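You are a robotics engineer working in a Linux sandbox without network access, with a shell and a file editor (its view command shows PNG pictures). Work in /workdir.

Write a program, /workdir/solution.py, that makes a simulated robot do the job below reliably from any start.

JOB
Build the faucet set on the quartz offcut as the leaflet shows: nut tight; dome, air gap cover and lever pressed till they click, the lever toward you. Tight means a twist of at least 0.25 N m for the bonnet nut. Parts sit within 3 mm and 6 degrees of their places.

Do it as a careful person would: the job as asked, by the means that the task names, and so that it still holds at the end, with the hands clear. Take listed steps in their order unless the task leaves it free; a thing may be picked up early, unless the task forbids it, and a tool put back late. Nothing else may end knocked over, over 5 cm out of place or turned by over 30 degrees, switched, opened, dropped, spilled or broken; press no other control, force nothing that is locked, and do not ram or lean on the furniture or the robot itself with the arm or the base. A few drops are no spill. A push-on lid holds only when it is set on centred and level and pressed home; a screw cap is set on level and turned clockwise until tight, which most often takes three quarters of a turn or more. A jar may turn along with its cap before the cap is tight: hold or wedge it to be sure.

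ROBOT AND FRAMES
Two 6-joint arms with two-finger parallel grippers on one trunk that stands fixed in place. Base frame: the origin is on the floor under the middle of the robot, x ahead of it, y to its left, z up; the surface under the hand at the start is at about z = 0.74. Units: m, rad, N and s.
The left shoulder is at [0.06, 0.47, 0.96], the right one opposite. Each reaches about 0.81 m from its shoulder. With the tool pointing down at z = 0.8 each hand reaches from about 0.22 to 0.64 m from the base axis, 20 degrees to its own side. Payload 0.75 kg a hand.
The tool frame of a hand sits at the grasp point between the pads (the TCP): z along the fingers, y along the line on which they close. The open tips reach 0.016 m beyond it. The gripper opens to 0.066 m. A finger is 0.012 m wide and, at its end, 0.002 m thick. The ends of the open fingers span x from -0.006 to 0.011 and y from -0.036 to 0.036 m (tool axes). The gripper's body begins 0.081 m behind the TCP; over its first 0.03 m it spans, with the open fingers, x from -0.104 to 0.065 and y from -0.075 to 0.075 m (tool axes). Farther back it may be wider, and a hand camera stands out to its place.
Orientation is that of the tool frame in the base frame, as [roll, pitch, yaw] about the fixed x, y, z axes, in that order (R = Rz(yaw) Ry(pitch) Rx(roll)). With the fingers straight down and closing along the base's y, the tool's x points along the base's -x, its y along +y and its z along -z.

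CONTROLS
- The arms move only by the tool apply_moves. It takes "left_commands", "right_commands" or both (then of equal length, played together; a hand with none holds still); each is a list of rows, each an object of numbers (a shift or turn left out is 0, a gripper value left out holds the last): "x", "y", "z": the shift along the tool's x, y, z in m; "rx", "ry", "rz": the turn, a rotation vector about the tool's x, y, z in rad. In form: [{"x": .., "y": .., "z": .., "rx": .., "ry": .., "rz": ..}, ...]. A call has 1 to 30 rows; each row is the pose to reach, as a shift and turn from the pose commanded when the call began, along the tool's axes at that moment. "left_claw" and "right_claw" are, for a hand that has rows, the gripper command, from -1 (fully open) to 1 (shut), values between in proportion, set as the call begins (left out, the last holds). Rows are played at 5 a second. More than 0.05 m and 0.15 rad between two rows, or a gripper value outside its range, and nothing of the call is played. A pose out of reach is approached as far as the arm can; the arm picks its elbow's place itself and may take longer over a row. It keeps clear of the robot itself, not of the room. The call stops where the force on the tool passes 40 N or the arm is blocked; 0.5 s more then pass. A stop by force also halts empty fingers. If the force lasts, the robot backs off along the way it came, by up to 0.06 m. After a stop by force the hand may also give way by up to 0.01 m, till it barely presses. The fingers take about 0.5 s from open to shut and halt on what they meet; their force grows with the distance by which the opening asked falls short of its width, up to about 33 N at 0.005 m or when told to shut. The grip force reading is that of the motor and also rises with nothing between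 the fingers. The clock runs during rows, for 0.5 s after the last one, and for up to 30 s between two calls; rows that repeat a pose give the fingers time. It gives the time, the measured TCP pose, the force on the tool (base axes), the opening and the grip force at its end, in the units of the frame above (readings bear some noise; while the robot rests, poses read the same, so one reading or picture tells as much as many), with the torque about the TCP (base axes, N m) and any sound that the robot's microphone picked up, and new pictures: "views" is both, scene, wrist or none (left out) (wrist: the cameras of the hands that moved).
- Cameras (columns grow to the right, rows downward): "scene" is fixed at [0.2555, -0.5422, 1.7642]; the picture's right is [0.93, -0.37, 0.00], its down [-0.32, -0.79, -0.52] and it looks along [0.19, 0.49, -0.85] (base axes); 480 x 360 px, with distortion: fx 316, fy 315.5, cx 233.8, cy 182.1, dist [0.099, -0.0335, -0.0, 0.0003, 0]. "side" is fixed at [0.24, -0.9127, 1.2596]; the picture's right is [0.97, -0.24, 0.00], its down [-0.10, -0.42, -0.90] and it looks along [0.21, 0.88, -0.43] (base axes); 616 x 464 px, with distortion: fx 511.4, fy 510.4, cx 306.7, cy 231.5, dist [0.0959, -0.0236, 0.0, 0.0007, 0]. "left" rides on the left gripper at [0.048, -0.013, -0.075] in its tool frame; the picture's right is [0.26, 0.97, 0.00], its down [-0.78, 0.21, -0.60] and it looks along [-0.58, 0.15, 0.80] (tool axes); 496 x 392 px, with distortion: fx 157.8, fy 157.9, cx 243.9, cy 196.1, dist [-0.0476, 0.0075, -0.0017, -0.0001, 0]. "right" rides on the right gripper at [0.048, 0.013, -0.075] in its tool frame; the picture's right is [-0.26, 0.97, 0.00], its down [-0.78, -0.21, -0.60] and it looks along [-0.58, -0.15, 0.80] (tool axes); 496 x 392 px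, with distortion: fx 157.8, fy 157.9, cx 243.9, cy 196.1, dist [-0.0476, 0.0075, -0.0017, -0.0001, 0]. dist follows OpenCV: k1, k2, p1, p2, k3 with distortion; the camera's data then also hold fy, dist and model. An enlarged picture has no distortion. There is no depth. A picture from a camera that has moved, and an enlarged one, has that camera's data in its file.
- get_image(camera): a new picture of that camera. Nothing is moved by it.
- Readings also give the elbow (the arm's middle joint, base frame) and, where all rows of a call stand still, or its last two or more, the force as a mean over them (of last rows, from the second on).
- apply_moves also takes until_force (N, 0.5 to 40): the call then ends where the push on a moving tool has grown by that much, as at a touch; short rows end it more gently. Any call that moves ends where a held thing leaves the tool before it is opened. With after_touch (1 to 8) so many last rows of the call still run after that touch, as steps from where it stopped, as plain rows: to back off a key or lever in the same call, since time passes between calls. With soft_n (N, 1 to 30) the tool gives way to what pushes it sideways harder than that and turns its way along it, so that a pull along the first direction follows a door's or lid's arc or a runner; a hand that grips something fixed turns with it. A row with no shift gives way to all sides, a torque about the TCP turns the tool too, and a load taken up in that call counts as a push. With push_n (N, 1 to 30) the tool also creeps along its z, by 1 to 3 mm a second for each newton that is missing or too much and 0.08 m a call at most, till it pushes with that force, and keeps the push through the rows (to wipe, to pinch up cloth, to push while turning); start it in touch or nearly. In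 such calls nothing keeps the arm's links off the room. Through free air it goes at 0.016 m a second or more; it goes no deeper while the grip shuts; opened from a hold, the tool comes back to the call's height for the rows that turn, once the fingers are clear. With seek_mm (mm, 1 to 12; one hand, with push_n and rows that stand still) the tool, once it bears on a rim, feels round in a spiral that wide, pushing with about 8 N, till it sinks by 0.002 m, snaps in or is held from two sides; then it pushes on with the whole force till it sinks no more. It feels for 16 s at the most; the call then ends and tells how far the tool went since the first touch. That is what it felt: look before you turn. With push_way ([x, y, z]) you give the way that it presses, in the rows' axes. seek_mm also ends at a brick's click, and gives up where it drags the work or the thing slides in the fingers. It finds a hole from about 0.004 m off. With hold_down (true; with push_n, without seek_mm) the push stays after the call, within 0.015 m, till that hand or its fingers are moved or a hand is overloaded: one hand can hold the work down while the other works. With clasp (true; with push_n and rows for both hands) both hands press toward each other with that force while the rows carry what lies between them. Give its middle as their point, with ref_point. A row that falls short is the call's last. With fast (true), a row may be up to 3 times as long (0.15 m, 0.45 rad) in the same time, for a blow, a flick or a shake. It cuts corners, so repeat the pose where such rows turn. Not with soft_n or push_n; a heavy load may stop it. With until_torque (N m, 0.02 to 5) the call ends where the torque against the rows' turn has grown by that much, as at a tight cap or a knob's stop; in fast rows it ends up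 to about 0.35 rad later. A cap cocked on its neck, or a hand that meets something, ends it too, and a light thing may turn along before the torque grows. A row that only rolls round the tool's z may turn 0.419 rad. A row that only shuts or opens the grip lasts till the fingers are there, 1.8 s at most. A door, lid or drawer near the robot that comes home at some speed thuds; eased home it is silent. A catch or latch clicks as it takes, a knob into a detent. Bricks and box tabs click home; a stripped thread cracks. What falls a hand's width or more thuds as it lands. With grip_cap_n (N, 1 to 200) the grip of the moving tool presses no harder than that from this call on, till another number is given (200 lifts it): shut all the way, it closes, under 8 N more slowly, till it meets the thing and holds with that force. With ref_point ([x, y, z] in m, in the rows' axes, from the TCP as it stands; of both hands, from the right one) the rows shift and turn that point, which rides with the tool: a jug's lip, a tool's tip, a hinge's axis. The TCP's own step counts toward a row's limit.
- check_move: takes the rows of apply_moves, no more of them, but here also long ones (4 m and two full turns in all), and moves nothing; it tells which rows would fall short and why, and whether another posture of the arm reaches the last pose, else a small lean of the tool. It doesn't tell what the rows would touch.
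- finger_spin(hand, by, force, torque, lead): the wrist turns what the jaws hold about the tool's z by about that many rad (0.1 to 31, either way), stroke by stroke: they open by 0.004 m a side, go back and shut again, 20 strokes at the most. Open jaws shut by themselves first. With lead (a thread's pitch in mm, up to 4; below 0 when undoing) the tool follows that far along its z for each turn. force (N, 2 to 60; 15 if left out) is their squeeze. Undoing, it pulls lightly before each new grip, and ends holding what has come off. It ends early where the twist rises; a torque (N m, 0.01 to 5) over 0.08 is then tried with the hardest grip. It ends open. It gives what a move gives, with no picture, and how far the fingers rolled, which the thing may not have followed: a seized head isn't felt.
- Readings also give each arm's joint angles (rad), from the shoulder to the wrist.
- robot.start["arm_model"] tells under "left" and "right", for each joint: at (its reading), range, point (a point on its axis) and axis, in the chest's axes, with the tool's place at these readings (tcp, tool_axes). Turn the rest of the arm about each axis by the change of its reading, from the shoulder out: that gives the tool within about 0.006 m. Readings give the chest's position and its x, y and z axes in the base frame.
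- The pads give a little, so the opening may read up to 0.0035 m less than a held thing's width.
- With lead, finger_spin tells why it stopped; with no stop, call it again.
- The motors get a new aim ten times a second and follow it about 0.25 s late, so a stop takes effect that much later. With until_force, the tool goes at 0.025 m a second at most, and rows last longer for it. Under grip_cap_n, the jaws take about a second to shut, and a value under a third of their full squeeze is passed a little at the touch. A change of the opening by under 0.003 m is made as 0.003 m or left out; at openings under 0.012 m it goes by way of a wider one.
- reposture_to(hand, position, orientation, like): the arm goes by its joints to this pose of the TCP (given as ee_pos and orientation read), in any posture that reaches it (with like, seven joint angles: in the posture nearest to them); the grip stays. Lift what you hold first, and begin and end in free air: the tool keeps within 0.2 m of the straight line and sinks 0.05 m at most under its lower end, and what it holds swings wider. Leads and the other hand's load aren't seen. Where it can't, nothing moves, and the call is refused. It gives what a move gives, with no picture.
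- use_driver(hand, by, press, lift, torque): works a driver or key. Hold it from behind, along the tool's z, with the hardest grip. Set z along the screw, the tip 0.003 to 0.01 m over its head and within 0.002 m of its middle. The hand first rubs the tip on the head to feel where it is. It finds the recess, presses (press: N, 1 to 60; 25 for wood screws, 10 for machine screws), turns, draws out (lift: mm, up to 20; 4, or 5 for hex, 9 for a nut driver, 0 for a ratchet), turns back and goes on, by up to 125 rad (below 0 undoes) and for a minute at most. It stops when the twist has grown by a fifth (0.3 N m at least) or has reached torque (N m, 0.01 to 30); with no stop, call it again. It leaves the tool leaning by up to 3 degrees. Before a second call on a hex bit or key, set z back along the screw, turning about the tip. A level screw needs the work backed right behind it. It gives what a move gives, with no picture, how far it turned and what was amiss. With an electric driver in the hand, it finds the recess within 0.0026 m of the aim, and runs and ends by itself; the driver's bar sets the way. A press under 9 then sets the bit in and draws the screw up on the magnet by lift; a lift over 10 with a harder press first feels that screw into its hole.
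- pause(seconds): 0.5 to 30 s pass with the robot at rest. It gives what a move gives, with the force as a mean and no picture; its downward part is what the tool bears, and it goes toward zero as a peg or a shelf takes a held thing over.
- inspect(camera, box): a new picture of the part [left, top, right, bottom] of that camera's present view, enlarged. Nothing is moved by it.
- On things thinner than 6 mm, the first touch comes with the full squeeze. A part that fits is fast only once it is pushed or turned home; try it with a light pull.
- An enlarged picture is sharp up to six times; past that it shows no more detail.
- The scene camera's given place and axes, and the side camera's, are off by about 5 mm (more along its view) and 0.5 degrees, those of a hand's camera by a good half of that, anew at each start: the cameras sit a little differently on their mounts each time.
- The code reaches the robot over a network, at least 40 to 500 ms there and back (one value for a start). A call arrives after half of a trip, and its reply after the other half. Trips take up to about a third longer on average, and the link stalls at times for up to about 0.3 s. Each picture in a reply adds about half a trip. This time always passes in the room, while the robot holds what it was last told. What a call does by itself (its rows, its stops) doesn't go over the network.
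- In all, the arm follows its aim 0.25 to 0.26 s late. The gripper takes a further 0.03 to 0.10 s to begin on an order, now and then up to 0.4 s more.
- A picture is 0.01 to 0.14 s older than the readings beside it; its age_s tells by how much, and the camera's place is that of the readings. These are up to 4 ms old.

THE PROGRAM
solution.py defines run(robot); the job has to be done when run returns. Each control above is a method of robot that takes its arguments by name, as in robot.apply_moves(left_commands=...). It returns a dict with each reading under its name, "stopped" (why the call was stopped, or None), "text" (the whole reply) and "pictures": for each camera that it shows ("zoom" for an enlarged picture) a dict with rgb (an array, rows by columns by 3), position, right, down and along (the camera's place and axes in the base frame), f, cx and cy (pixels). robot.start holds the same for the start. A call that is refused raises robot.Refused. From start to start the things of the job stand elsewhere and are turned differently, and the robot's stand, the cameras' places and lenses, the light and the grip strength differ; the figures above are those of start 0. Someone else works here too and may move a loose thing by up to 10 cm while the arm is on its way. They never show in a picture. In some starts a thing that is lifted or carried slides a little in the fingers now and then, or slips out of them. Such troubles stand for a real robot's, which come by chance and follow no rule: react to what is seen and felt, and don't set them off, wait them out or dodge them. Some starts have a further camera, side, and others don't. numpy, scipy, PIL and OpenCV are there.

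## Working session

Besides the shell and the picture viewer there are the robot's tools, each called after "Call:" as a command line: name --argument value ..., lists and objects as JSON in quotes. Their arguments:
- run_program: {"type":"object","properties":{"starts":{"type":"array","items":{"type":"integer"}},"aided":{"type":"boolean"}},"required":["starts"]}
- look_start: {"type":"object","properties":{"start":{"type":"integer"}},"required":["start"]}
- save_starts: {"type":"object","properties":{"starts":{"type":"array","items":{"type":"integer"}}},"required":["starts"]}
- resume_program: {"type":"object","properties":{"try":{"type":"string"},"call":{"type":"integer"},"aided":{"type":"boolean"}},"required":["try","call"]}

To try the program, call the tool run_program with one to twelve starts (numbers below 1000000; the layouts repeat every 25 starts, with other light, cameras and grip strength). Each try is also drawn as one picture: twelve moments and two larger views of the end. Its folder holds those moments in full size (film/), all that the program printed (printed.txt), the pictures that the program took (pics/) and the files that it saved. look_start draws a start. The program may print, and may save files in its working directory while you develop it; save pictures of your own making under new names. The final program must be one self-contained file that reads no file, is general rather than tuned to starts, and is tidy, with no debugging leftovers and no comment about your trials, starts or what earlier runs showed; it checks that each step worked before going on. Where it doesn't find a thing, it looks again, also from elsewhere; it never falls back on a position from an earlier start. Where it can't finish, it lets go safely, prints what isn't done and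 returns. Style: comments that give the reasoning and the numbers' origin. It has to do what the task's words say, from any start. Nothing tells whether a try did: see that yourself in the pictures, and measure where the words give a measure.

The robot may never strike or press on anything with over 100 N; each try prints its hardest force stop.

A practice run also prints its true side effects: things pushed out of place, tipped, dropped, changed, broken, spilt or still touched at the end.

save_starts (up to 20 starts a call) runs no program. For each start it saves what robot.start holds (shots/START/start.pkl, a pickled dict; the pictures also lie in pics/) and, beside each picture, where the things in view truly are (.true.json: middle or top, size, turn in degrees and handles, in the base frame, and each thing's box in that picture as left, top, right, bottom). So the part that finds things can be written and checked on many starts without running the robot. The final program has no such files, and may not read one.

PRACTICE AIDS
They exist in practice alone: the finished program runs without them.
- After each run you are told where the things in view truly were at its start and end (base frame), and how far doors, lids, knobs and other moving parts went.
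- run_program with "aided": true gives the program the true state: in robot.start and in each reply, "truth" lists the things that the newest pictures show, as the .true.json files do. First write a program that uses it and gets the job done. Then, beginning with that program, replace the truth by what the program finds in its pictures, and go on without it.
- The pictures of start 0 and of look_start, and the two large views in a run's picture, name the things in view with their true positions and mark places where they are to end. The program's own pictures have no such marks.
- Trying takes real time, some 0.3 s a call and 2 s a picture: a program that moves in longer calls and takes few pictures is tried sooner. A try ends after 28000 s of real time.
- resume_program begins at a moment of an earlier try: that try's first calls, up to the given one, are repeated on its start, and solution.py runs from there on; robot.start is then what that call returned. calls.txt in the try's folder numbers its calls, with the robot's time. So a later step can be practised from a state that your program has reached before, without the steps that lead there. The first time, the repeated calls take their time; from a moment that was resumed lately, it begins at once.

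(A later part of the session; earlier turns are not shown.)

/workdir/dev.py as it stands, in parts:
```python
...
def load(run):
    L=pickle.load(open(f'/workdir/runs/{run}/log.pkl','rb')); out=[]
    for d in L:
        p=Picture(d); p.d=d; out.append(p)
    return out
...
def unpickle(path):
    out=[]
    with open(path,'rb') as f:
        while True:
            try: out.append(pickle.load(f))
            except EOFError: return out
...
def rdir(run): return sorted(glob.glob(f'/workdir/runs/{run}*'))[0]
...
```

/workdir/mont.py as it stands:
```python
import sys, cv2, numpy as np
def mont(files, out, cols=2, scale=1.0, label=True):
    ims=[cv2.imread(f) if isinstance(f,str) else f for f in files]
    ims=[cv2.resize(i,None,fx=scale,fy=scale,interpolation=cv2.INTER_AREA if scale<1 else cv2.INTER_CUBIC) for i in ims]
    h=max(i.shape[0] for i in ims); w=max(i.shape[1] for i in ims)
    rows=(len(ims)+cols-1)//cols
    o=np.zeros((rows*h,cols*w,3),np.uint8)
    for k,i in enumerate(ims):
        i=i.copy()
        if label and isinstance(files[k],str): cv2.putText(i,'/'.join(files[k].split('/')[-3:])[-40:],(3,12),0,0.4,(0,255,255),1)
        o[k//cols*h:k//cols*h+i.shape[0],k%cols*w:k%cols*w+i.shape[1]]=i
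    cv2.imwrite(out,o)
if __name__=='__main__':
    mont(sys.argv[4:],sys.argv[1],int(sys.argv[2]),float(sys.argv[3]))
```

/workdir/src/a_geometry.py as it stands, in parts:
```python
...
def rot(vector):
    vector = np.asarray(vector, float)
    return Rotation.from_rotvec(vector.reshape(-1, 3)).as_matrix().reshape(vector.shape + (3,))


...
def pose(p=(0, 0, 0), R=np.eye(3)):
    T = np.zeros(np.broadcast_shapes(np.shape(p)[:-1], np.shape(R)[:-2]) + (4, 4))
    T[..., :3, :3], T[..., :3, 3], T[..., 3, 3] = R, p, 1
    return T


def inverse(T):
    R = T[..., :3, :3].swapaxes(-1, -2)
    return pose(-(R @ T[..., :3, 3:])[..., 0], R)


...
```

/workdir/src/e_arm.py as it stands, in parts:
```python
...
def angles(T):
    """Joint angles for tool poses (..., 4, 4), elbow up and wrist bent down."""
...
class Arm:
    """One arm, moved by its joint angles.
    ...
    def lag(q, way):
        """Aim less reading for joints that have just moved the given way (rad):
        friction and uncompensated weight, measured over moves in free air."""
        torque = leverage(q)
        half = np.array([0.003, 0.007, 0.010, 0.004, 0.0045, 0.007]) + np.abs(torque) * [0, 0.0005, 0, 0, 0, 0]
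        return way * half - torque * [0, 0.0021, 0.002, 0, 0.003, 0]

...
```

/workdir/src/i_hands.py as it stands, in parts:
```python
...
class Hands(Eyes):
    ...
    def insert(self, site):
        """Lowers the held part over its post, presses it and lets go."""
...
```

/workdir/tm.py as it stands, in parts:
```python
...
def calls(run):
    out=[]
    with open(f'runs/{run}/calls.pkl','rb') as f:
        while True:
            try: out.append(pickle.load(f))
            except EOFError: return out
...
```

```bash
cd /workdir; cat src/e_arm.py; cat cl.py; timeout 100 python cl.py 027_start256 781 793 | cut -c1-260
```

```text
# ----------------------------------------------------------------------------
# An arm's kinematics, in a frame at its shoulder. The joints are waist,
# shoulder, elbow, forearm roll, wrist pitch and tool roll, with the right
# arm's signs for both arms.
# ----------------------------------------------------------------------------

# From robot.start["arm_model"]: the upper arm runs 0.3 m with a 0.06 m crank.
UPPER, CRANK, FOREARM, HAND = np.hypot(0.3, 0.06), np.arctan2(0.06, 0.3), 0.3, 0.1997
# Joint stiffness (N m a rad), from the lag and the force read in pressing on the table.
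STIFFNESS = np.array([43.0, 265, 227, 78, 37, 10.4])
PARKED = np.array([0, -0.45, 1.95, 0, 1.5, 0])      # straight ahead, drawn in, fingers down


def links(q):
    """For joint angles (..., 6): the joints' points and axes, and the tool's pose."""
    waist = spin(Z, q[..., 0])
    fore = waist @ spin(Y, q[..., 1] + q[..., 2])
    rolled = fore @ spin(Z, q[..., 3])
    hand = rolled @ spin(Y, q[..., 4]) @ spin(Z, q[..., 5])
    elbow = UPPER * (waist @ spin(Y, q[..., 1] + CRANK))[..., 2]
    wrist = elbow + FOREARM * fore[..., 2]
    points = [0 * elbow, 0 * elbow, elbow, wrist, wrist, wrist]
    axes = [waist[..., 2], waist[..., 1], waist[..., 1], fore[..., 2], rolled[..., 1], hand[..., 2]]
    return np.stack(points, -2), np.stack(axes, -2), pose(wrist + HAND * hand[..., 2], hand)


def angles(T):
    """Joint angles for tool poses (..., 4, 4), elbow up and wrist bent down."""
    wrist = T[..., :3, 3] - HAND * T[..., :3, 2]
    bend = np.arccos(np.clip((norm(wrist) ** 2 - UPPER ** 2 - FOREARM ** 2) / (2 * UPPER * FOREARM), -1, 1))
    lean = np.arctan2(norm(wrist[..., :2]), wrist[..., 2]) - np.arctan2(
        FOREARM * np.sin(bend), UPPER + FOREARM * np.cos(bend))
    M = (spin(Z, bearing(wrist)) @ spin(Y, lean + bend)).swapaxes(-1, -2) @ T[..., :3, :3]
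    return np.stack([bearing(wrist), lean - CRANK, bend + CRANK, bearing(M[..., 2]),
                     np.arccos(np.clip(M[..., 2, 2], -1, 1)), np.arctan2(M[..., 2, 1], -M[..., 2, 0])], -1)


def pointing(azimuth, tilt, roll=0.0):
    """The tool's axes with the fingers leaning from straight down toward an azimuth."""
    return spin(Z, azimuth) @ spin(Y, np.pi - np.asarray(tilt)) @ spin(Z, roll)


def leverage(q):
    """Each joint's torque (N m) from the arm's weight, taken as 0.8 kg at the
    elbow, at the wrist and in the middle of the hand."""
    points, axes, T = links(q)
    wrist = points[..., 3, :]
    torque = np.zeros(q.shape)
    for place, joints in (points[..., 2, :], 2), (wrist, 3), ((wrist + T[..., :3, 3]) / 2, 5):
        torque[..., :joints] += np.sum(axes * np.cross(place[..., None, :] - points, -7.85 * Z), -1)[..., :joints]
    return torque


def awkwardness(q):
    """A cost for postures: nothing in the easy range, endless out of bounds.

    The bounds keep 0.06 rad or more inside the joints' ranges, and away from the
    stretched elbow and the straight wrist, where the arm moves erratically.
    """
    low, easy_low = np.array([[-1.6, -1.2, 0.68, -2.6, 0.22, -2.95], [-1.4, -0.9, 1.05, -1.2, 0.55, -2.5]])
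    high, easy_high = np.array([[1.6, 1.16, 2.75, 2.6, 2.09, 2.95], [1.4, 0.95, 2.4, 1.2, 1.85, 2.5]])
    excess = np.maximum(np.maximum((easy_low - q) / (easy_low - low), (q - easy_high) / (high - easy_high)), 0)
    return np.where(excess.max(-1) > 1, np.inf, (excess ** 2).sum(-1))


# ----------------------------------------------------------------------------
# An arm. All poses outside this class are in the slab's frame.
# ----------------------------------------------------------------------------

class Arm:
    """One arm, moved by its joint angles.

    Two kinds of error are taken out here. The readings are off the truth by
    what `terms` holds, which is found from pictures of the slab and of the
    fingertips. And each joint lags behind its aim, by an amount that depends
    on the way it last moved.
    """

    # The terms: the shoulder's place and turn; offsets of the five joints after
    # the waist; sag of four joints (rad a N m); the camera's shift and turn on
    # its mount. Their spreads follow the task's figures for these errors.
    SPREAD = np.r_[0.1, 0.1, 0.01, 0.004, 0.004, 0.2, 0.008, 0.008, 0.045, 0.045, 0.045,
                   0.0005, 0.0012, 0.003, 0.005, [0.003] * 3, [0.005] * 3]

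    def __init__(self, robot, side):
        self.robot, self.side = robot, side
        start = robot.start
        self.root = pose(np.add(start["chest position"], start["arm_model"][side]["point"][1]))
        self.lens, self.clicks = start["pictures"][side], 0
        self.take(start)
        self.mount = inverse(self.root @ self.read) @ Picture(self.lens).T
        self.palm = palm(np.sign(self.mount[1, 3]))
        self.aim, self.spring, self.grip, self.aim_known = self.read, np.zeros(6), WIDEST, False
        self.sightings, self.tips = [], None
        self.assume(IDENTITY)

    def take(self, reply):
        self.reply = reply
        self.read = inverse(self.root) @ pose(
            reply[self.side + "_ee_pos"], Rotation.from_euler("xyz", reply[self.side + "_orientation"]).as_matrix())
        self.q, self.width = angles(self.read), reply[self.side + "_width"]
        self.clicks += "snap" in str(reply.get("heard"))

    @property
    def parked(self):
        return np.abs(self.q - PARKED).max() < 0.1

    # Calibration

    def assume(self, slab):
        """Starts the calibration from a rough pose of the slab in the base frame."""
        self.expected = np.r_[difference(inverse(slab) @ self.root, IDENTITY), np.zeros(15)]
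        self.terms, self.sightings = self.expected, []
        self.covariance = np.diag(self.SPREAD ** 2)

    def reframe(self, slab):
        """Takes a new pose of the slab for the frame."""
        change = np.r_[difference(inverse(slab) @ self.base, IDENTITY) - self.terms[:6], np.zeros(15)]
        self.terms, self.expected = self.terms + change, self.expected + change

    @property
    def base(self):
        return pose(self.terms[:3], rot(self.terms[3:6]))

    @staticmethod
    def slack(q, terms):
        """True joint angles less those read."""
        return np.r_[0, terms[6:11]] + np.r_[0, terms[11:15], 0] * leverage(q)

    def tool(self, q=None, terms=None):
        """Where the tool truly is at these readings."""
        q, terms = self.q if q is None else q, self.terms if terms is None else terms
        return pose(terms[:3], rot(terms[3:6])) @ links(q + self.slack(q, terms))[2]

    def seat(self, terms):
        """The camera in the tool's frame."""
        return moved(self.mount, terms[15:18], terms[18:])

    def camera(self, q=None):
        return self.tool(q) @ self.seat(self.terms)

    def joints(self, T):
        """The readings at which the tool truly is at T."""
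        true = angles(inverse(self.base) @ T)
        return true - self.slack(true - self.slack(true, self.terms), self.terms)

    def learn(self, picture, T, information, tips=False):
        """Adds a fitted pose of the slab (or of the fingertips) and solves for the terms anew."""
        # What the terms leave unexplained: about 0.4 mm and 0.1 degrees at the camera.
        lever = np.eye(6)
        lever[:3, 3:] = np.cross(np.eye(3), T[:3, 3] - picture.eye).T
        covariance = np.linalg.inv(information) + lever @ np.linalg.inv(doubt(0.4 * MM, 0.002)) @ lever.T
        sighting = picture.q, inverse(picture.T) @ T, np.linalg.cholesky(np.linalg.inv(covariance)).T
        if tips:
            self.tips = sighting
        else:
            self.sightings.append(sighting)

        def misfits(terms):
            rows = [self.tips[2] @ difference(self.seat(terms) @ self.tips[1], IDENTITY)]
            if self.sightings:
                q, seen, scale = map(np.array, zip(*self.sightings))
                slab = self.tool(q, terms) @ self.seat(terms) @ seen
                rows.extend((scale @ np.hstack([slab[:, :3, 3], rotvec(slab)])[..., None])[..., 0])
            return np.array(rows)

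        prior = np.diag(self.SPREAD ** -2.0)
        for robust in False, False, True, True:
            misfit = misfits(self.terms)
            J = np.array([(misfits(self.terms + 1e-6 * e) - misfit).ravel() / 1e-6 for e in np.eye(21)]).T
            # A picture that was fitted wrongly loses its say.
            weight = np.repeat(1 / (1 + robust * (norm(misfit) / 4) ** 4), 6)
            self.covariance = np.linalg.inv(prior + J.T @ (weight[:, None] * J))
            self.terms = self.terms - self.covariance @ (J.T @ (weight * misfit.ravel())
                                                         + prior @ (self.terms - self.expected))

    # Moving

    @staticmethod
    def lag(q, way):
        """Aim less reading for joints that have just moved the given way (rad):
        friction and uncompensated weight, measured over moves in free air."""
        torque = leverage(q)
        half = np.array([0.003, 0.007, 0.010, 0.004, 0.0045, 0.007]) + np.abs(torque) * [0, 0.0005, 0, 0, 0, 0]
        return way * half - torque * [0, 0.0021, 0.002, 0, 0.003, 0]

    def synchronise(self):
        """Makes the commanded pose, from which all rows count, a known one."""
        aim, T = self.read, self.root @ self.read
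        self.take(self.robot.reposture_to(hand=self.side, position=T[:3, 3].tolist(),
                                          orientation=Rotation.from_matrix(T[:3, :3]).as_euler("xyz").tolist()))
        self.aim, self.spring, self.aim_known = aim, np.zeros(6), True

    def play(self, aims, opening=None, may_stop=False, **options):
        """Plays commanded tool poses as rows."""
        if opening is not None:
            self.grip = opening
            options[self.side + "_claw"] = float(np.clip(1 - 2 * opening / WIDEST, -1, 1))
        while len(aims):
            # A call takes 30 rows, and a rotation vector flips at half a turn.
            rows = inverse(self.aim) @ aims[:30]
            rows = rows[:max(1, np.cumprod(norm(rotvec(rows)) < 2.8).sum())]
            batch, aims = aims[:len(rows)], aims[len(rows):]
            options[self.side + "_commands"] = [dict(zip(("x", "y", "z", "rx", "ry", "rz"), row)) for row in
                                                np.hstack([rows[:, :3, 3], rotvec(rows)]).tolist()]
            self.take(self.robot.apply_moves(**options))
            self.aim = batch[-1]
            if self.reply["stopped"]:
                # The robot now aims at the pose in which it stopped, and may have sagged since.
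                self.aim, self.spring, self.aim_known = self.read, np.zeros(6), False
                if may_stop:
                    return
                raise Trouble(self.reply["stopped"])

    def follow(self, corners, speed=0.2, force=(0, 0, 0), rest=0, friction=1, **options):
        """Goes through the given readings, along straight lines in joint space.

        The joints are springs: aiming past a pose by just their deflections
        gives the tool a chosen force there (N) without tipping it.
        """
        q, aim = self.q, angles(self.aim)
        # More than twice the friction is a push on something, which isn't to build up.
        lag, path = np.clip(aim - q - self.spring, self.lag(q, -2), self.lag(q, 2)), []
        for corner in corners:
            step = corner - q
            way = np.sign(step)
            # A joint that already pulls harder than expected keeps its pull over
            # a small step; one that hardly has to move isn't reversed.
            gap = self.lag(corner, friction * way) - lag
            lag = lag + gap * np.clip(np.abs(step) / np.where(gap * way > 0, 0.0015, 0.04), 0, 1)
            self.spring = self.deflection(corner, force)
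            goal = corner + lag + self.spring
            probe = links(np.linspace(aim, goal, 9))[2]
            turns = norm(rotvec(inverse(probe[:-1]) @ probe[1:]))
            # Five rows a second; a row may turn 0.15 rad.
            count = 8 * max(norm(np.diff(probe[:, :3, 3], axis=0)).max() * 5 / speed, turns.max() / min(0.13, speed))
            path.extend(np.linspace(aim, goal, 1 + max(1, int(np.ceil(count))))[1:])
            q, aim = corner, goal
        self.play(links(np.array(path + [aim] * rest))[2], **options)

    def bear(self, q, force=(0, 0, 0), twist=(0, 0, 0), way=0):
        """Bears on what the tool touches at the readings q, with a force and a
        twist. Only joints that are given a way to move are pulled against their
        friction, which counts toward the 40 N stop."""
        self.spring = self.deflection(q, force, twist)
        aim, goal = angles(self.aim), q + self.lag(q, way) + self.spring
        rows = 2 + int(norm(difference(links(goal)[2], self.aim) * [1, 1, 1, 0.1, 0.1, 0.1]) / 0.012)
        self.play(links(np.vstack([np.linspace(aim, goal, rows)[1:], goal]))[2], may_stop=True)

    def deflection(self, q, force, twist=(0, 0, 0)):
        points, axes, T = links(q)
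        return (np.cross(axes, apply(T, PAD) - points) @ (force @ self.base[:3, :3]) + axes @ (twist @ self.base[:3, :3])) / STIFFNESS

    def line(self, T):
        """Readings along the straight way from here to T, a centimetre or 6 degrees apart."""
        here = self.tool()
        way = difference(T, here)
        steps = np.linspace(0, 1, 2 + int(max(norm(way[:3]) / 0.01, norm(way[3:]) / 0.1)))[1:, None]
        return self.joints(moved(here, steps * way[:3], steps * way[3:]))

    def settle(self, T, within):
        """Repeats a move till the tool is at T. Upright, twice the error is allowed;
        and as sticking joints scatter by about 1 mm, a little more after each try."""
        for allowed in within * np.linspace(1, 1.7, 8):
            if norm(difference(T, self.tool()) * [1, 1, 0.5, 0.05, 0.05, 0.05]) < allowed:
                return
            # Over so short a way, the joints show only this share of their friction.
            self.follow([self.joints(T)], speed=0.04, rest=1, friction=np.array([1, 0.7, 0.4, 0.5, 0.4, 0.6]))

    def set_grip(self, opening, rows=3, **options):
        self.play(np.array([self.aim] * rows), opening, **options)

    # Seeing

    def find_tips(self):
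        """Ties the camera to the open fingertips."""
        picture = self.look(apply(self.tool(), [3 * MM, 0, 5 * MM]), 0.04)
        picture.T, picture.scene = self.mount, []
        T, information = fit([picture], TIPS, IDENTITY, doubt(3 * MM, 0.005), (16, 10, 6, 3, 1.5))
        note("tips", picture, [(TIPS, T)], support=picture.support(TIPS, T), off=difference(T, IDENTITY) * 1000)
        self.learn(picture, T, information, tips=True)

    def look(self, point, radius):
        """An enlarged picture round a point, posed by the calibration."""
        x = apply(inverse(self.camera()), point)
        flat = x[:2] / max(x[2], 0.01)
        k1, k2 = self.lens["dist"][:2]
        square = min(flat @ flat, 4)
        size = np.array(self.lens["rgb"].shape[1::-1])
        middle = flat * (1 + k1 * square + k2 * square ** 2) * self.lens["f"] + [self.lens["cx"], self.lens["cy"]]
        # Past six times there is no more detail.
        half = size * np.clip(radius / norm(x) * (1 + square) ** 0.75 * self.lens["f"] / size[1], 1 / 12, 1 / 2)
        middle = np.clip(middle, half, size - half)
        box = np.r_[middle - half, middle + half].round().astype(int).tolist()
        picture = Picture(self.robot.inspect(camera=self.side, box=box)["pictures"]["zoom"])
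        # The joints creep on at rest, so the picture's own place is the latest reading.
        self.read = pose((inverse(self.root) @ picture.T @ inverse(self.mount))[:3, 3], self.read[:3, :3])
        picture.q = self.q = angles(self.read)
        picture.T = self.camera()
        picture.scene = [(fingers(round(self.width / MM)), self.tool())]
        return picture
from dev import *
# usage: cl.py RUN from to [side]: calls with readings
C=unpickle(rdir(sys.argv[1])+'/calls.pkl'); lo,hi=int(sys.argv[2]),int(sys.argv[3])
for n,name,kw,r,t in C:
    if lo<=n<=hi:
        if name=='inspect': print(n,'inspect'); continue
        s='left' if 'left_commands' in kw or kw.get('hand')=='left' else 'right'
        rows=kw.get(s+'_commands',[]); last=np.array(list(rows[-1].values()))*1000 if rows else None
        print(n,name[:5],s[0],len(rows),last.round(0) if rows else '',{k:v for k,v in kw.items() if 'commands' not in k},'pos',np.array(r[s+'_ee_pos'])*1000,'q',np.array(r[s+'_joint angles'])[[0,1,3,4,5,6]],'F',r[s+'_ft_force'],'M',r[s+'_moment'],'w',r[s+'_width'],r['stopped'] or '', [l for l in r['text'].split('\n') if not l.startswith(('left','right','clock','chest'))])
781 inspect
782 apply r 3 [ 7. -1.  3. 16. 49.  7.] {} pos [491.8 -31.3 879.7] q [ 1.031  0.747  1.452 -1.541  0.819  2.056] F [-7.1, -8.8, 2.8] M [0.0, -0.14, -0.11] w 0.0245  ['stops so far: 1, the hardest at 40 N']
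783 apply r 2 [ -4.   1.   0.   1. -11.  -3.] {} pos [492.6 -30.2 881.4] q [ 1.031  0.747  1.447 -1.539  0.819  2.049] F [-5.6, -8.4, 1.9] M [0.21, 0.13, -0.04] w 0.0245  ['stops so far: 1, the hardest at 40 N']
784 apply r 2 [-5.  1. -1. -3. -7.  9.] {} pos [494.7 -29.6 885.4] q [ 1.031  0.747  1.44  -1.548  0.826  2.053] F [-4.7, -7.3, 1.9] M [-0.04, 0.15, 0.1] w 0.0245  ['stops so far: 1, the hardest at 40 N']
785 apply r 3 [  9.  -4.   0.   5.  19. -11.] {} pos [493.9 -30.7 882.6] q [ 1.03   0.747  1.443 -1.541  0.82   2.054] F [-1.5, 0.0, 1.3] M [0.14, 0.05, 0.14] w 0.0245  ['stops so far: 1, the hardest at 40 N']
786 apply r 2 [-4.  2.  0. -4. -9. -2.] {} pos [494.2 -30.7 883.1] q [ 1.03   0.747  1.443 -1.545  0.82   2.053] F [-3.4, -3.7, 1.7] M [0.15, 0.13, 0.02] w 0.0245  ['stops so far: 1, the hardest at 40 N']
787 apply r 2 [-3.  1. -1. -4. -4.  3.] {} pos [494.1 -30.9 882.8] q [ 1.03   0.747  1.443 -1.543  0.82   2.047] F [-1.7, -1.7, -0.4] M [-0.02, -0.04, -0.12] w 0.0245  ['stops so far: 1, the hardest at 40 N']
788 apply r 2 [-1.  1.  0. -2. -1. 15.] {} pos [494.9 -29.6 884.1] q [ 1.03   0.747  1.443 -1.557  0.82   2.066] F [0.3, 1.2, -0.2] M [-0.07, 0.0, -0.12] w 0.0245  ['stops so far: 1, the hardest at 40 N']
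789 apply r 2 [-5.  0. -2. -1. -1.  3.] {} pos [494.7 -29.9 883.6] q [ 1.03   0.747  1.443 -1.552  0.82   2.063] F [2.3, 3.8, -3.1] M [0.04, -0.11, -0.09] w 0.0245  ['stops so far: 1, the hardest at 40 N']
790 apply r 4 [14. -1.  6.  4.  6. -1.] {} pos [494.5 -30.7 879.6] q [ 1.03   0.754  1.443 -1.552  0.819  2.073] F [-3.2, -3.5, 3.0] M [-0.02, 0.06, 0.0] w 0.0245  ['stops so far: 1, the hardest at 40 N']
791 apply r 2 [ 4.  0.  2. -1. -1. -2.] {} pos [495.1 -30.  877.9] q [ 1.03   0.759  1.443 -1.567  0.819  2.087] F [-3.0, -3.2, 4.1] M [-0.12, 0.05, 0.0] w 0.0245  ['stops so far: 1, the hardest at 40 N']
792 apply r 2 [  5.  -0.   2.   1.   4. -12.] {} pos [495.8 -29.4 877.8] q [ 1.03   0.763  1.442 -1.574  0.82   2.089] F [-6.3, -9.6, 8.2] M [0.09, 0.19, 0.06] w 0.0245  ['stops so far: 1, the hardest at 40 N']
793 inspect
```

```bash
cd /workdir; cat > t43.py <<'EOF'
from dev import *
def series(run):
    C=unpickle(rdir(run)+'/calls.pkl'); st=pickle.load(open(rdir(run)+'/start.pkl','rb')); out={'left':[],'right':[]}; aim={}; 
    root={s:pose(np.add(st["chest position"], st["arm_model"][s]["point"][1])) for s in out}
    rd=lambda r,s: inverse(root[s])@pose(r[s+'_ee_pos'],Rotation.from_euler('xyz',r[s+'_orientation']).as_matrix())
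    for n,name,kw,r,t in C:
        if name=='reposture_to':
            s=kw['hand']; aim[s]=inverse(root[s])@pose(kw['position'],Rotation.from_euler('xyz',kw['orientation']).as_matrix())
        elif name=='apply_moves':
            s='left' if 'left_commands' in kw else 'right'; row=np.array(list(kw[s+'_commands'][-1].values()))
            aim[s]=aim[s]@pose(row[:3],rot(row[3:]))
            if r['stopped']: aim[s]=rd(r,s); continue
        else: continue
        out[s].append((n,angles(aim[s]),angles(rd(r,s))))
    return {s:tuple(map(np.array,zip(*v))) for s,v in out.items()}
if __name__=='__main__':
  for run in sorted(glob.glob('runs/02[57]*')):
    S=series(run[5:]); txt=run[-3:]
    for s,(n,aim,q) in S.items():
        d=np.diff(q,axis=0); e=(aim-q-Arm.lag(q,0))[1:]
        txt+=' '+s[0]
        for j in range(6):
            m=np.abs(d[:,j])>0.05
            up,dn=e[m&(d[:,j]>0),j],e[m&(d[:,j]<0),j]
            txt+=f' {np.median(up)*1000:4.0f}/{np.median(dn)*1000:3.0f}'
    print(txt)
EOF
timeout 300 python t43.py; python - <<'EOF'
import sys; sys.path.insert(0,'/workdir'); sys.argv=['x']
from t43 import *
n,aim,q=series('027_start256')['right']
for k in range(1,len(n)):
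    if 765<n[k]<800 or 1020<n[k]<1060: print(n[k],q[k].round(3),((q[k]-q[k-1])*1000).round(0),((aim[k]-q[k])*1000).round(0))
EOF
```

```text
225 l    4/ -2   13/-12    6/ -7    5/ -4    1/ -0    6/ -6 r    4/ -6   14/ -9    7/ -8    8/ -5    2/ -1    8/ -9
227 l    6/ -3   11/-11    6/ -9    4/ -4    2/  0    8/ -5 r    4/ -1   13/-10    4/-13    7/ -3    5/  2    6/ -4
232 l    4/ -5   10/-14    9/ -8    3/ -6    2/ -3    4/ -5 r    4/ -4   11/-13    9/ -7    5/ -5    2/ -2    6/ -6
233 l    5/ -3   12/-13    6/ -7    6/ -6    1/ -1    7/ -6 r    3/ -6   11/-10    6/ -7    5/ -4    3/ -1    6/ -4
234 l    4/ -3   11/-11    8/ -9    3/ -7   -0/ -3    6/ -4 r    3/ -5   10/ -9    8/ -4    4/ -6   -0/ -3    6/ -7
236 l    5/ -4   12/-10    8/ -7    6/ -3    0/ -4    6/ -7 r    3/ -3   14/-12    6/-11    3/ -5    3/ -2    6/ -7
237 l    3/ -3   13/ -9    9/ -9    3/ -3    2/ -2    7/ -4 r    2/ -7   11/-12    6/ -7    4/ -7    2/ -2    7/ -4
239 l    4/ -4   13/-11    7/ -8    4/ -5    1/ -2    6/ -7 r    3/ -5   12/ -8    6/ -8    5/ -3    2/ -1    7/ -4
244 l    4/ -3   13/-11    5/-11    4/ -4    2/ -3    6/ -5 r    4/ -5    9/-10   12/ -1    5/ -4   -2/ -4    7/ -7
246 l    4/ -3   12/-10    7/-11    4/ -5    3/ -1    7/ -7 r    4/ -2   12/ -9    6/ -9    5/ -4    3/ -1    5/ -4
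248 l    3/ -4   15/-10    6/-11    2/ -2    3/ -1    7/ -4 r    4/ -4   13/-11    6/-10    4/ -3    4/ -2    5/ -4
251 l    7/ -1   13/-10    3/-10    6/ -2    3/ -1    5/ -4 r    4/ -5   11/-11    9/ -6    6/ -5   -1/ -2    7/ -7
253 l    4/ -2   11/-13    8/ -4    6/ -6   -1/ -3    5/ -5 r    4/ -5   13/ -9    6/-11    6/ -4    3/ -1    8/ -7
254 l    5/ -3   12/-12    6/ -7    4/ -3    2/ -3    6/ -6 r    3/ -3   13/ -8    3/-14    3/ -3    7/  1    7/ -2
256 l    3/ -3   15/-10    6/ -9    3/ -5    1/ -2    8/ -3 r   -3/-10   15/ -8   -2/-17    4/ -3    6/  3    2/ -8
260 l    4/ -4   11/-12    9/-10    3/ -6    1/ -4    6/ -8 r    4/ -5   13/ -8    6/-12    4/ -7    5/  1    6/ -4
261 l    4/ -4   13/-11    8/-10    5/ -4    1/ -3    4/ -5 r    2/ -5   11/ -9    7/ -9    6/ -2    1/ -1    5/ -8
263 l    5/ -4   12/-11    3/-10    3/ -5    3/ -3    6/ -6 r    4/ -4   10/-11   10/ -3    6/ -7    2/ -1    8/ -5
266 l    4/ -4   12/-12    7/ -8    3/ -3    2/ -3    5/ -5 r    4/ -4   13/ -6    8/ -8    4/ -4    0/ -3    6/ -7
269 l    4/ -4   12/-12    7/ -8    6/ -3    1/ -4    4/ -6 r    3/ -3   13/ -8    8/-10    6/ -4    3/ -1    6/ -4
272 l    3/ -1   11/-11    5/ -9    4/ -6    3/ -2    6/ -5 r    3/ -3   13/ -7    4/-11    4/ -3    3/  1    5/ -5
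274 l    5/ -4   13/-11    6/-10    3/ -8    3/ -2    6/ -5 r    4/ -4   13/-10    6/-11    5/ -4    4/  1    5/ -6
767 [0.188 0.449 2.057 0.617 0.543 1.176] [  -1.   52.  -77. -168.   89.  178.] [-13.  -4. -25. -12.  10.  16.]
768 [0.186 0.479 2.049 0.651 0.519 1.134] [ -1.  30.  -9.  34. -24. -41.] [-12.  -3. -26. -12.   4.  12.]
769 [0.185 0.481 2.045 0.648 0.523 1.137] [-1.  2. -3. -2.  4.  3.] [-11.  -1. -25. -17.   6.  21.]
770 [0.185 0.481 2.045 0.651 0.523 1.136] [-0.  0.  0.  2. -1. -1.] [-11.   1. -26. -20.   9.  24.]
771 [0.185 0.481 2.046 0.653 0.522 1.136] [-0.  0.  0.  2. -1. -1.] [-11.   3. -26. -22.  12.  25.]
772 [0.185 0.482 2.044 0.651 0.524 1.14 ] [ 0.  0. -1. -2.  2.  4.] [-11.   4. -25. -19.  10.  20.]
773 [0.185 0.483 2.043 0.646 0.525 1.154] [ 0.  1. -1. -4.  2. 13.] [-11.   4. -24. -15.   9.   8.]
774 [0.182 0.482 2.045 0.66  0.526 1.13 ] [ -3.  -0.   2.  14.   1. -24.] [ -8.   5.  -6. -30.   8.  16.]
775 [0.182 0.482 2.046 0.657 0.524 1.142] [ 1. -1.  0. -4. -2. 12.] [ -9.   6. -10. -24.   5.  17.]
776 [0.182 0.482 2.045 0.656 0.525 1.143] [-0.  0. -0. -0.  0.  0.] [ -9.   7. -11. -24.   6.  19.]
777 [0.183 0.482 2.05  0.652 0.531 1.147] [ 1. -0.  5. -5.  7.  5.] [ -9.   7. -15. -19.  -1.  15.]
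778 [0.186 0.402 2.05  0.577 0.599 1.234] [  3. -80.   0. -74.  67.  87.] [ -6. -26. -20.  -3.   2.  11.]
780 [ 1.037  0.735  1.482 -1.627  0.835  2.129] [  851.   334.  -568. -2204.   237.   895.] [-17.  -8. -28.   1.  -5. -21.]
782 [ 1.032  0.745  1.455 -1.542  0.818  2.058] [ -4.  10. -28.  85. -17. -71.] [-17.  -8. -24.  -4.  -1.  -9.]
783 [ 1.032  0.746  1.449 -1.543  0.819  2.052] [-0.  1. -5. -1.  1. -6.] [-17.  -9. -26.  -9.   4.  -8.]
784 [ 1.031  0.745  1.442 -1.55   0.824  2.055] [-1. -1. -7. -7.  5.  3.] [-16. -13. -23.  -6.  -0.  -6.]
785 [ 1.03   0.745  1.446 -1.541  0.82   2.056] [-1.  0.  4.  8. -4.  1.] [-15. -13.  -7.  -6.  -1.  -9.]
786 [ 1.03   0.746  1.445 -1.543  0.822  2.053] [ 0.  1. -1. -2.  2. -3.] [-15. -13. -14. -10.  -2.  -9.]
787 [ 1.03   0.745  1.447 -1.546  0.821  2.05 ] [-0. -0.  2. -2. -1. -2.] [-15. -17. -17. -10.  -3.  -7.]
788 [ 1.03   0.747  1.446 -1.559  0.82   2.069] [ -0.   1.  -2. -13.  -1.  19.] [-15. -18. -18.   3.  -3. -12.]
789 [ 1.03   0.746  1.446 -1.553  0.819  2.064] [-0. -0.  0.  6. -1. -5.] [-15. -28. -19.   7.  -2. -20.]
790 [ 1.029  0.752  1.446 -1.552  0.818  2.075] [-0.  6.  1.  1. -0. 11.] [-14.  -6. -21.  -9.  -2.  -2.]
791 [ 1.029  0.758  1.447 -1.569  0.818  2.091] [ -0.   6.   0. -17.  -0.  16.] [-14.  -2. -23.  -1.  -2.  -7.]
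792 [ 1.029  0.762  1.444 -1.579  0.821  2.093] [  0.   4.  -3. -10.   3.   2.] [-14.   5. -23.   6.  -6. -13.]
795 [ 1.031  0.754  1.456 -1.571  0.831  2.081] [  2.  -8.  12.   8.  11. -11.] [-11. -30. -10. -11.   2.  -3.]
796 [ 1.03   0.753  1.459 -1.583  0.831  2.098] [ -1.  -1.   3. -11.   0.  16.] [-10. -30. -20.  -4.  -2.  -5.]
797 [ 1.03   0.753  1.458 -1.582  0.831  2.098] [ 0. -0. -0.  1. -0. -0.] [-10. -30. -26.   4.  -3. -15.]
798 [ 1.03   0.754  1.455 -1.578  0.832  2.094] [ 1.  1. -3.  4.  1. -3.] [-11. -26. -28.   2.  -5. -18.]
799 [ 1.029  0.752  1.451 -1.575  0.825  2.086] [-1. -2. -4.  3. -7. -8.] [-10. -26. -27.  -7.   0. -10.]
1021 [ 0.705  0.414  1.451 -0.065  0.714 -0.011] [ -300.  -287.    80.  1013.   -79. -1658.] [-17. -28. -31.  14.   8. -21.]
1023 [ 0.943  0.68   0.991 -0.569  1.289  1.364] [ 238.  267. -460. -504.  575. 1375.] [ -6.  -6. -24.  -5.   1.  -6.]
1025 [ 0.606  0.894  0.795  0.468  1.233 -1.333] [ -337.   214.  -196.  1037.   -56. -2697.] [-14.  -2. -30.   3.   6.  -3.]
1026 [ 0.606  0.907  0.802  0.472  1.228 -1.342] [-1. 13.  7.  4. -5. -8.] [-16.  -6. -22.   0.   6.  -2.]
1027 [ 0.605  0.911  0.834  0.474  1.199 -1.358] [ -1.   4.  32.   1. -29. -16.] [-15.  -3. -18.   2.   5.  -0.]
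1028 [ 0.604  0.922  0.841  0.48   1.176 -1.372] [ -0.  11.   8.   7. -24. -15.] [-15.  -3. -28.   2.   5.  -1.]
1029 [ 0.604  0.925  0.838  0.476  1.18  -1.368] [-0.  4. -3. -4.  4.  4.] [-15.  -4. -29.   1.   7.   5.]
1030 [ 0.604  0.925  0.836  0.476  1.184 -1.369] [-0. -0. -3. -0.  4. -1.] [-14.  -9. -29.   5.   6.   6.]
1031 [ 0.604  0.926  0.831  0.478  1.175 -1.366] [ 0.  1. -5.  3. -9.  2.] [-15. -10. -25.   5.  12.   5.]
1032 [ 0.604  0.927  0.849  0.481  1.18  -1.368] [-1.  1. 19.  3.  5. -2.] [-14. -18. -21.   2.  10.  -2.]
1033 [ 0.604  0.92   0.851  0.476  1.178 -1.368] [-0. -6.  2. -5. -2.  1.] [-14. -28. -35.   1.  13.   3.]
1034 [ 0.603  0.915  0.845  0.479  1.182 -1.368] [-0. -5. -6.  3.  3. -1.] [-14.  -5. -34.   1.   9.   4.]
1035 [ 0.603  0.918  0.839  0.479  1.176 -1.367] [-0.  3. -6. -0. -6.  1.] [-14.  -0. -30.  -1.  16.   4.]
1036 [ 0.603  0.918  0.841  0.479  1.172 -1.368] [-0. -0.  2. -0. -3. -1.] [-14.   4. -34.  -2.  18.   3.]
1037 [ 0.603  0.923  0.84   0.478  1.175 -1.368] [-0.  5. -2. -1.  3. -0.] [ -6.  -4. -28.  -1.   6.   4.]
1038 [ 0.606  0.882  0.791  0.455  1.249 -1.31 ] [  3. -41. -48. -23.  74.  58.] [ -6. -26. -48.   3.  22.   6.]
1039 [ 0.945  0.423  1.225 -0.061  0.938 -0.016] [ 339. -460.  434. -515. -311. 1295.] [ -7. -27. -11.  -0.   1.   1.]
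1041 [ 1.219  0.716  0.749 -0.558  1.485  2.089] [ 274.  294. -476. -498.  547. 2104.] [ -4.  -2. -32.  -6.   8.  -1.]
1043 [ 0.7    0.413  1.472 -0.055  0.708 -0.022] [ -519.  -303.   723.   503.  -778. -2110.] [-11.  -6. -19.   4.   2. -11.]
1045 [ 0.943  0.674  1.015 -0.571  1.274  1.369] [ 243.  261. -457. -516.  566. 1391.] [ -5.  -4. -28.  -4.   5.  -4.]
1047 [ 0.607  0.893  0.8    0.464  1.228 -1.333] [ -336.   219.  -215.  1035.   -46. -2702.] [-13.  -1. -34.   3.   7.  -2.]
1048 [ 0.607  0.902  0.797  0.465  1.22  -1.341] [-0.  9. -3.  1. -8. -8.] [-15.  -0. -29.   4.  12.  -2.]
1049 [ 0.606  0.914  0.838  0.472  1.192 -1.356] [ -1.  12.  41.   7. -27. -15.] [-14.  -3. -23.   2.   8.  -1.]
1050 [ 0.606  0.921  0.841  0.478  1.164 -1.374] [  0.   7.   3.   6. -29. -18.] [-15.  -2. -31.   0.  13.   2.]
1051 [ 0.605  0.926  0.836  0.47   1.175 -1.368] [-1.  5. -5. -8. 11.  6.] [-14.  -4. -28.   3.  10.   6.]
1052 [ 0.605  0.924  0.831  0.469  1.184 -1.365] [ 0. -2. -5. -1.  9.  4.] [-14. -20. -24.   8.   3.   5.]
1053 [ 0.605  0.925  0.845  0.479  1.172 -1.365] [ -1.   1.  14.  10. -12.  -1.] [-13. -16. -16.   2.   5.  -5.]
1054 [ 0.605  0.926  0.846  0.475  1.175 -1.364] [ 0.  1.  1. -4.  3.  1.] [-14. -16. -27.  -3.   9.  -6.]
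1055 [ 0.605  0.925  0.843  0.467  1.174 -1.368] [ 1. -1. -2. -7. -1. -4.] [-14. -19. -33.   4.  13.  -4.]
1056 [ 0.605  0.924  0.838  0.469  1.181 -1.37 ] [-1. -1. -6.  2.  7. -2.] [-14. -17. -30.   9.   6.   8.]
1057 [ 0.604  0.922  0.838  0.476  1.172 -1.368] [-0. -2.  0.  7. -9.  2.] [-13. -12. -32.   5.   5.  10.]
1058 [ 0.604  0.925  0.835  0.473  1.18  -1.361] [-0.  2. -4. -4.  8.  8.] [-13. -11. -28.  -0.   4.   4.]
1059 [ 0.603  0.925  0.834  0.471  1.175 -1.359] [-1.  0. -1. -1. -5.  1.] [-12. -12. -28.   1.   8.   3.]
```

```bash
cd /workdir; cat > t44.py <<'EOF'
from t43 import *
HALF=np.array([4,11.5,8,4.5,2,6])*1e-3
for run,s in [('027_start256','right'),('027_start263','right'),('025_start244','right'),('027_start251','left'),('027_start254','right'),('025_start227','right')]:
    n,aim,q=series(run)[s]; d=np.diff(q,axis=0); e=(aim-q-Arm.lag(q,0))[1:]-np.sign(d)*HALF; e[np.abs(d)<0.05]=np.nan; n=n[1:]
    C=unpickle(rdir(run)+'/calls.pkl')
    print(run,s,'sync',[c[0] for c in C if c[1]=='reposture_to' and c[2]['hand']==s],'stops',[c[0] for c in C if c[1]=='apply_moves' and c[3]['stopped']])
    for c in C:
        if c[1]=='reposture_to' and c[2]['hand']==s: print('   ',c[0],np.array(c[2]['position'])*1000,np.array(c[3][s+'_ee_pos'])*1000,[l for l in c[3]['text'].split('\n') if not l.startswith(('left','right','clock','chest'))])
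    m=np.isfinite(e).sum(1)>2; e,n=e[m],n[m]
    for k in range(0,len(n)-5,12): print('   ',n[k],(np.nanmedian(e[k:k+12],0)*1000).round(0))
EOF
timeout 300 python t44.py 2>&1 | grep -v Warn
```

```text
027_start256 right sync [3] stops [549]
    3 [ 331.7 -120.8 1011.7] [ 331.9 -121.  1008.4] []
    6 [-1.  2.  0.  5.  1.  1.]
    62 [-1.  3. -4.  1.  2. -1.]
    329 [-0.  1.  1. -1.  1.  2.]
    538 [ -8.   8. -12.   1.   6.   1.]
    669 [ -7.  10. -12.  -2.   6.  -0.]
    767 [ -7.   3. -11.  -2.   5.   5.]
    975 [-10.   6. -12.  -1.   6.  -5.]
    1062 [ -9.   5. -12.   4.   6.  -8.]
    1110 [ -8.   7. -13.  -0.   4.  -8.]
    1163 [ -7.   4. -13.   0.   6.  -6.]
    1228 [-7.  3. -7. -4.  4. -3.]
027_start263 right sync [3] stops []
    3 [ 261.  -124.7 1077.5] [ 261.2 -124.6 1074.9] []
    6 [-1.  0. -2.  0.  2.  0.]
    59 [-1. -3. -1. -1.  1.  2.]
    213 [-0. -0.  3.  1.  1.  1.]
    316 [ 0. -0.  4.  2.  0. -0.]
    360 [ 1.  2.  6. -3.  0.  5.]
    384 [ 1. -1.  4. -3.  1.  4.]
    408 [-0.  1.  5. -1.  1.  1.]
    432 [ 0.  1.  4. -3.  3.  3.]
    454 [ 1. -1.  8. -3.  1.  3.]
    477 [ 0. -3.  2.  3. -0.  0.]
    513 [ 0. -5.  4.  4. -1. -2.]
    590 [ 1. -5.  7. -2. -1.  3.]
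025_start244 right sync [3] stops []
    3 [ 333.7 -114.5 1011.4] [ 333.5 -114.7 1007.9] []
    6 [ 0.  4. -1.  3. -0. -2.]
    60 [-1.  3. -2. -2.  1. -1.]
    167 [ 0.  1.  3.  3. -1.  2.]
    301 [ 0. -0.  1.  2. -4. -2.]
    350 [-0.  0.  4.  1.  2. -1.]
    398 [ 0.  3.  7. -1.  1.  3.]
    421 [-0.  2.  6. -0.  1.  1.]
    445 [ 0.  2.  7. -2. -0.  3.]
    467 [-0. -2.  8.  4. -1. -2.]
    509 [ 0. -2.  8.  1. -2.  3.]
    535 [-1. -5.  8.  3. -5. -3.]
    570 [-3. -5.  9. -1. -9. -2.]
    611 [-0. -4.  5. -2. -2. -2.]
    675 [-4.  0.  7.  2. -4. -1.]
    772 [-2. -3.  5. -2. -2. -1.]
    829 [-0. -6.  9. -0. -4.  3.]
    853 [-0. -3.  4.  1.  0.  2.]
    877 [-0. -6.  7.  1. -4. -1.]
    901 [-1. -5.  7.  0. -2.  0.]
    925 [ 0. -6.  9. -1. -4.  2.]
    949 [-1. -1.  5. -2. -0. -1.]
027_start251 left sync [1] stops [213]
    1 [ 278.7   80.1 1073.7] [ 278.9   79.9 1069.8] []
    5 [ 0.  0.  3.  2. -5.  1.]
    44 [ 1.  2. -3. -3.  1. -0.]
    118 [ 2.  4. -8.  1.  2.  1.]
    282 [ 9.  2. -5.  3.  1.  2.]
027_start254 right sync [3] stops [630]
    3 [ 311.6 -730.1 1002.1] [ 311.5 -730.4 1000.1] []
    6 [-1. -1. -1. -1. -1. -2.]
    59 [ 0. -3. -1.  2. -3. -0.]
    191 [-0.  0. -2.  1.  2.  3.]
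    257 [ 1.  0. -3.  4.  1. -1.]
    296 [ 2.  1. -4. -0.  3.  2.]
    367 [-1.  5. -5.  3.  5. -1.]
    405 [-0.  8. -7. -2.  8.  2.]
    447 [ -1.  11. -16.  -0.   8.   1.]
    474 [-1.  8. -8.  0.  7.  2.]
    501 [-1.  5. -6. -1. 10.  0.]
    528 [ -1.   8. -14.  -3.   6.   3.]
    567 [ 1. -1. -9.  2.  4.  3.]
    656 [-2. -0. -9. -3.  5.  6.]
    734 [ 1.  1. -2. -2.  7.  7.]
    868 [-1.  4. -6. -1.  6. 11.]
025_start227 right sync [3] stops [87]
    3 [ 327.2 -132.1 1012.1] [ 327.3 -132.  1008.7] []
    6 [-0.  1. -0. -1. -3.  1.]
    59 [-2.  1. -4.  1.  3. -1.]
    218 [ 3. -0. -7.  0.  2.  4.]
    305 [ 2. -2. -4.  1.  4.  2.]
    353 [-0.  5. -9.  2.  3.  1.]
    382 [-0.  5. -9.  2.  3. -1.]
    408 [-0.  6. -7.  3.  6.  1.]
    439 [-0.  5. -6.  1.  6.  0.]
    465 [-1.  2. -4.  2.  6. -2.]
    494 [ 1. -3. -2.  5.  3. -1.]
    532 [ 1. -1. -2.  2.  5.  1.]
    583 [ 3. -4. -5.  3.  4. -0.]
    620 [-1.  2. -6.  1.  3. -3.]
    714 [ 2. -1. -3.  3.  2.  1.]
    828 [  3.   5. -10.   3.   7.   2.]
```

```bash
cd /workdir; sed -n 545,562p runs/027_start256/calls.txt | cut -c1-250; grep -c reposture runs/027*/calls.txt; grep -n -i "refus" runs/027*/calls.txt runs/027*/notes.txt runs/027*/printed.txt | head; cat x/dbg.py | head -80
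```

```text
545 1075.9 s apply_moves
546 1077.0 s apply_moves
547 1078.2 s apply_moves
548 1079.4 s apply_moves
549 1081.1 s apply_moves
550 1082.3 s apply_moves
551 1084.2 s apply_moves
552 1085.1 s reposture_to
553 1087.4 s apply_moves
554 1087.5 s inspect
555 1091.9 s apply_moves
556 1092.0 s inspect
557 1096.8 s apply_moves
558 1100.1 s apply_moves
559 1100.2 s inspect
560 1105.4 s apply_moves
561 1105.5 s inspect
562 1111.2 s apply_moves
runs/027_start251/calls.txt:3
runs/027_start253/calls.txt:2
runs/027_start254/calls.txt:3
runs/027_start256/calls.txt:3
runs/027_start260/calls.txt:2
runs/027_start261/calls.txt:2
runs/027_start263/calls.txt:2
runs/027_start266/calls.txt:2
runs/027_start269/calls.txt:2
runs/027_start272/calls.txt:2
runs/027_start274/calls.txt:3
import pickle, time, os, resource
np.set_printoptions(precision=1, suppress=True, linewidth=200)
LOG = []
CALLS = [0]
SHAPES = {id(v): k for k, v in list(globals().items()) if isinstance(v, Shape)}
def fmt(v):
    if isinstance(v, (float, np.floating)): return f"{v:.2f}"
    if isinstance(v, tuple): return "(" + " ".join(fmt(x) for x in v) + ")"
    if isinstance(v, list): return "[" + " ".join(fmt(x) for x in v) + "]"
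    return str(v)
def note(tag, picture=None, items=(), **values):
    if picture is not None:
        tag = f"#{len(LOG)} " + tag
        def name(sh): return SHAPES.get(id(sh)) or ("fingers", round(sh.solids[0].corners[:, 1].min() * 2000 - 0.4))
        d = dict(tag=tag, jpg=cv2.imencode(".png", picture.rgb)[1], f=picture.f, cx=picture.centre[0], cy=picture.centre[1], position=picture.eye.copy(),
                        right=picture.T[:3, 0].copy(), down=picture.T[:3, 1].copy(), along=picture.T[:3, 2].copy(), q=getattr(picture, "q", None),
                        scene=[(name(sh), T) for sh, T in picture.scene], items=[(name(sh), T) for sh, T in items])
        with open("log.pkl", "ab") as f: pickle.dump(d, f)
        LOG.append(None)
    print(f"[{CALLS[0]}] {tag}", *(f"{k}={fmt(v)}" for k, v in values.items()), file=OUT, flush=True)
OUT = open("notes.txt", "a")
class Spy:
    def __init__(s, robot): s.robot, s.start, s.Refused, s.last = robot, robot.start, robot.Refused, robot.start
    def __getattr__(s, name):
        def call(**kw):
            t = time.time(); r = getattr(s.robot, name)(**kw); CALLS[0] += 1
            if "clock" in r: s.last = r
            keep = {k: v for k, v in r.items() if k not in ("pictures",)}
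            with open("calls.pkl", "ab") as f: pickle.dump((CALLS[0], name, kw, keep, time.time() - t), f)
            if r.get("stopped") or r.get("heard"): note("   ->", stopped=r.get("stopped"), heard=r.get("heard"))
            return r
        return call
def checkpoint(w, name):
    st = dict(arms=[{k: v for k, v in a.__dict__.items() if k not in ("robot", "palm", "reply", "lens")} for a in w.arms],
              parts=[{k: v for k, v in p.__dict__.items() if k in ("T", "mounted", "sure", "fast")} for p in w.parts],
              leaflet=[T for _, T in w.leaflet], calls=CALLS[0])
    if not os.path.exists("start.pkl"): pickle.dump(w.robot.start, open("start.pkl", "wb"))
    pickle.dump(st, open(f"cp_{name}.pkl", "wb"))
    note("CHECKPOINT " + name, clock=w.robot.last["clock"], cpu=time.process_time(), MB=resource.getrusage(0).ru_maxrss // 1000)
def restore(cls, robot, run, name):
    st = pickle.load(open(f"/workdir/runs/{run}/cp_{name}.pkl", "rb")); spy = Spy(robot); now = robot.start
    spy.start = pickle.load(open(f"/workdir/runs/{run}/start.pkl", "rb")); w = cls(spy)
    for a, d in zip(w.arms, st["arms"]):
        a.__dict__.update(d)
        if a.side + "_ee_pos" in now: a.take(now)
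    for p, d in zip(w.parts, st["parts"]): p.__dict__.update(d)
    w.leaflet = [(LEAFLET, T) for T in st["leaflet"]]; CALLS[0] = st["calls"]
    return w
def replay_aims(w, run, upto):
    with open(f"/workdir/runs/{run}/calls.pkl", "rb") as f:
        for _ in range(upto):
            n, name, kw, r, t = pickle.load(f)
            for a in w.arms:
                if name == "reposture_to" and kw["hand"] == a.side:
                    a.aim = inverse(a.root) @ pose(kw["position"], Rotation.from_euler("xyz", kw["orientation"]).as_matrix())
                if name == "apply_moves" and a.side + "_commands" in kw:
                    row = list(kw[a.side + "_commands"][-1].values()); a.aim = a.aim @ pose(row[:3], rot(row[3:])); a.take(r)
                    if r["stopped"]: a.aim = a.read
    CALLS[0] = upto
def truth(w, name):
    return [(np.array(t["centre"]) * 1000, t["yaw"], t["tilt"]) for t in w.robot.last.get("truth", []) if name in t["name"]]
```

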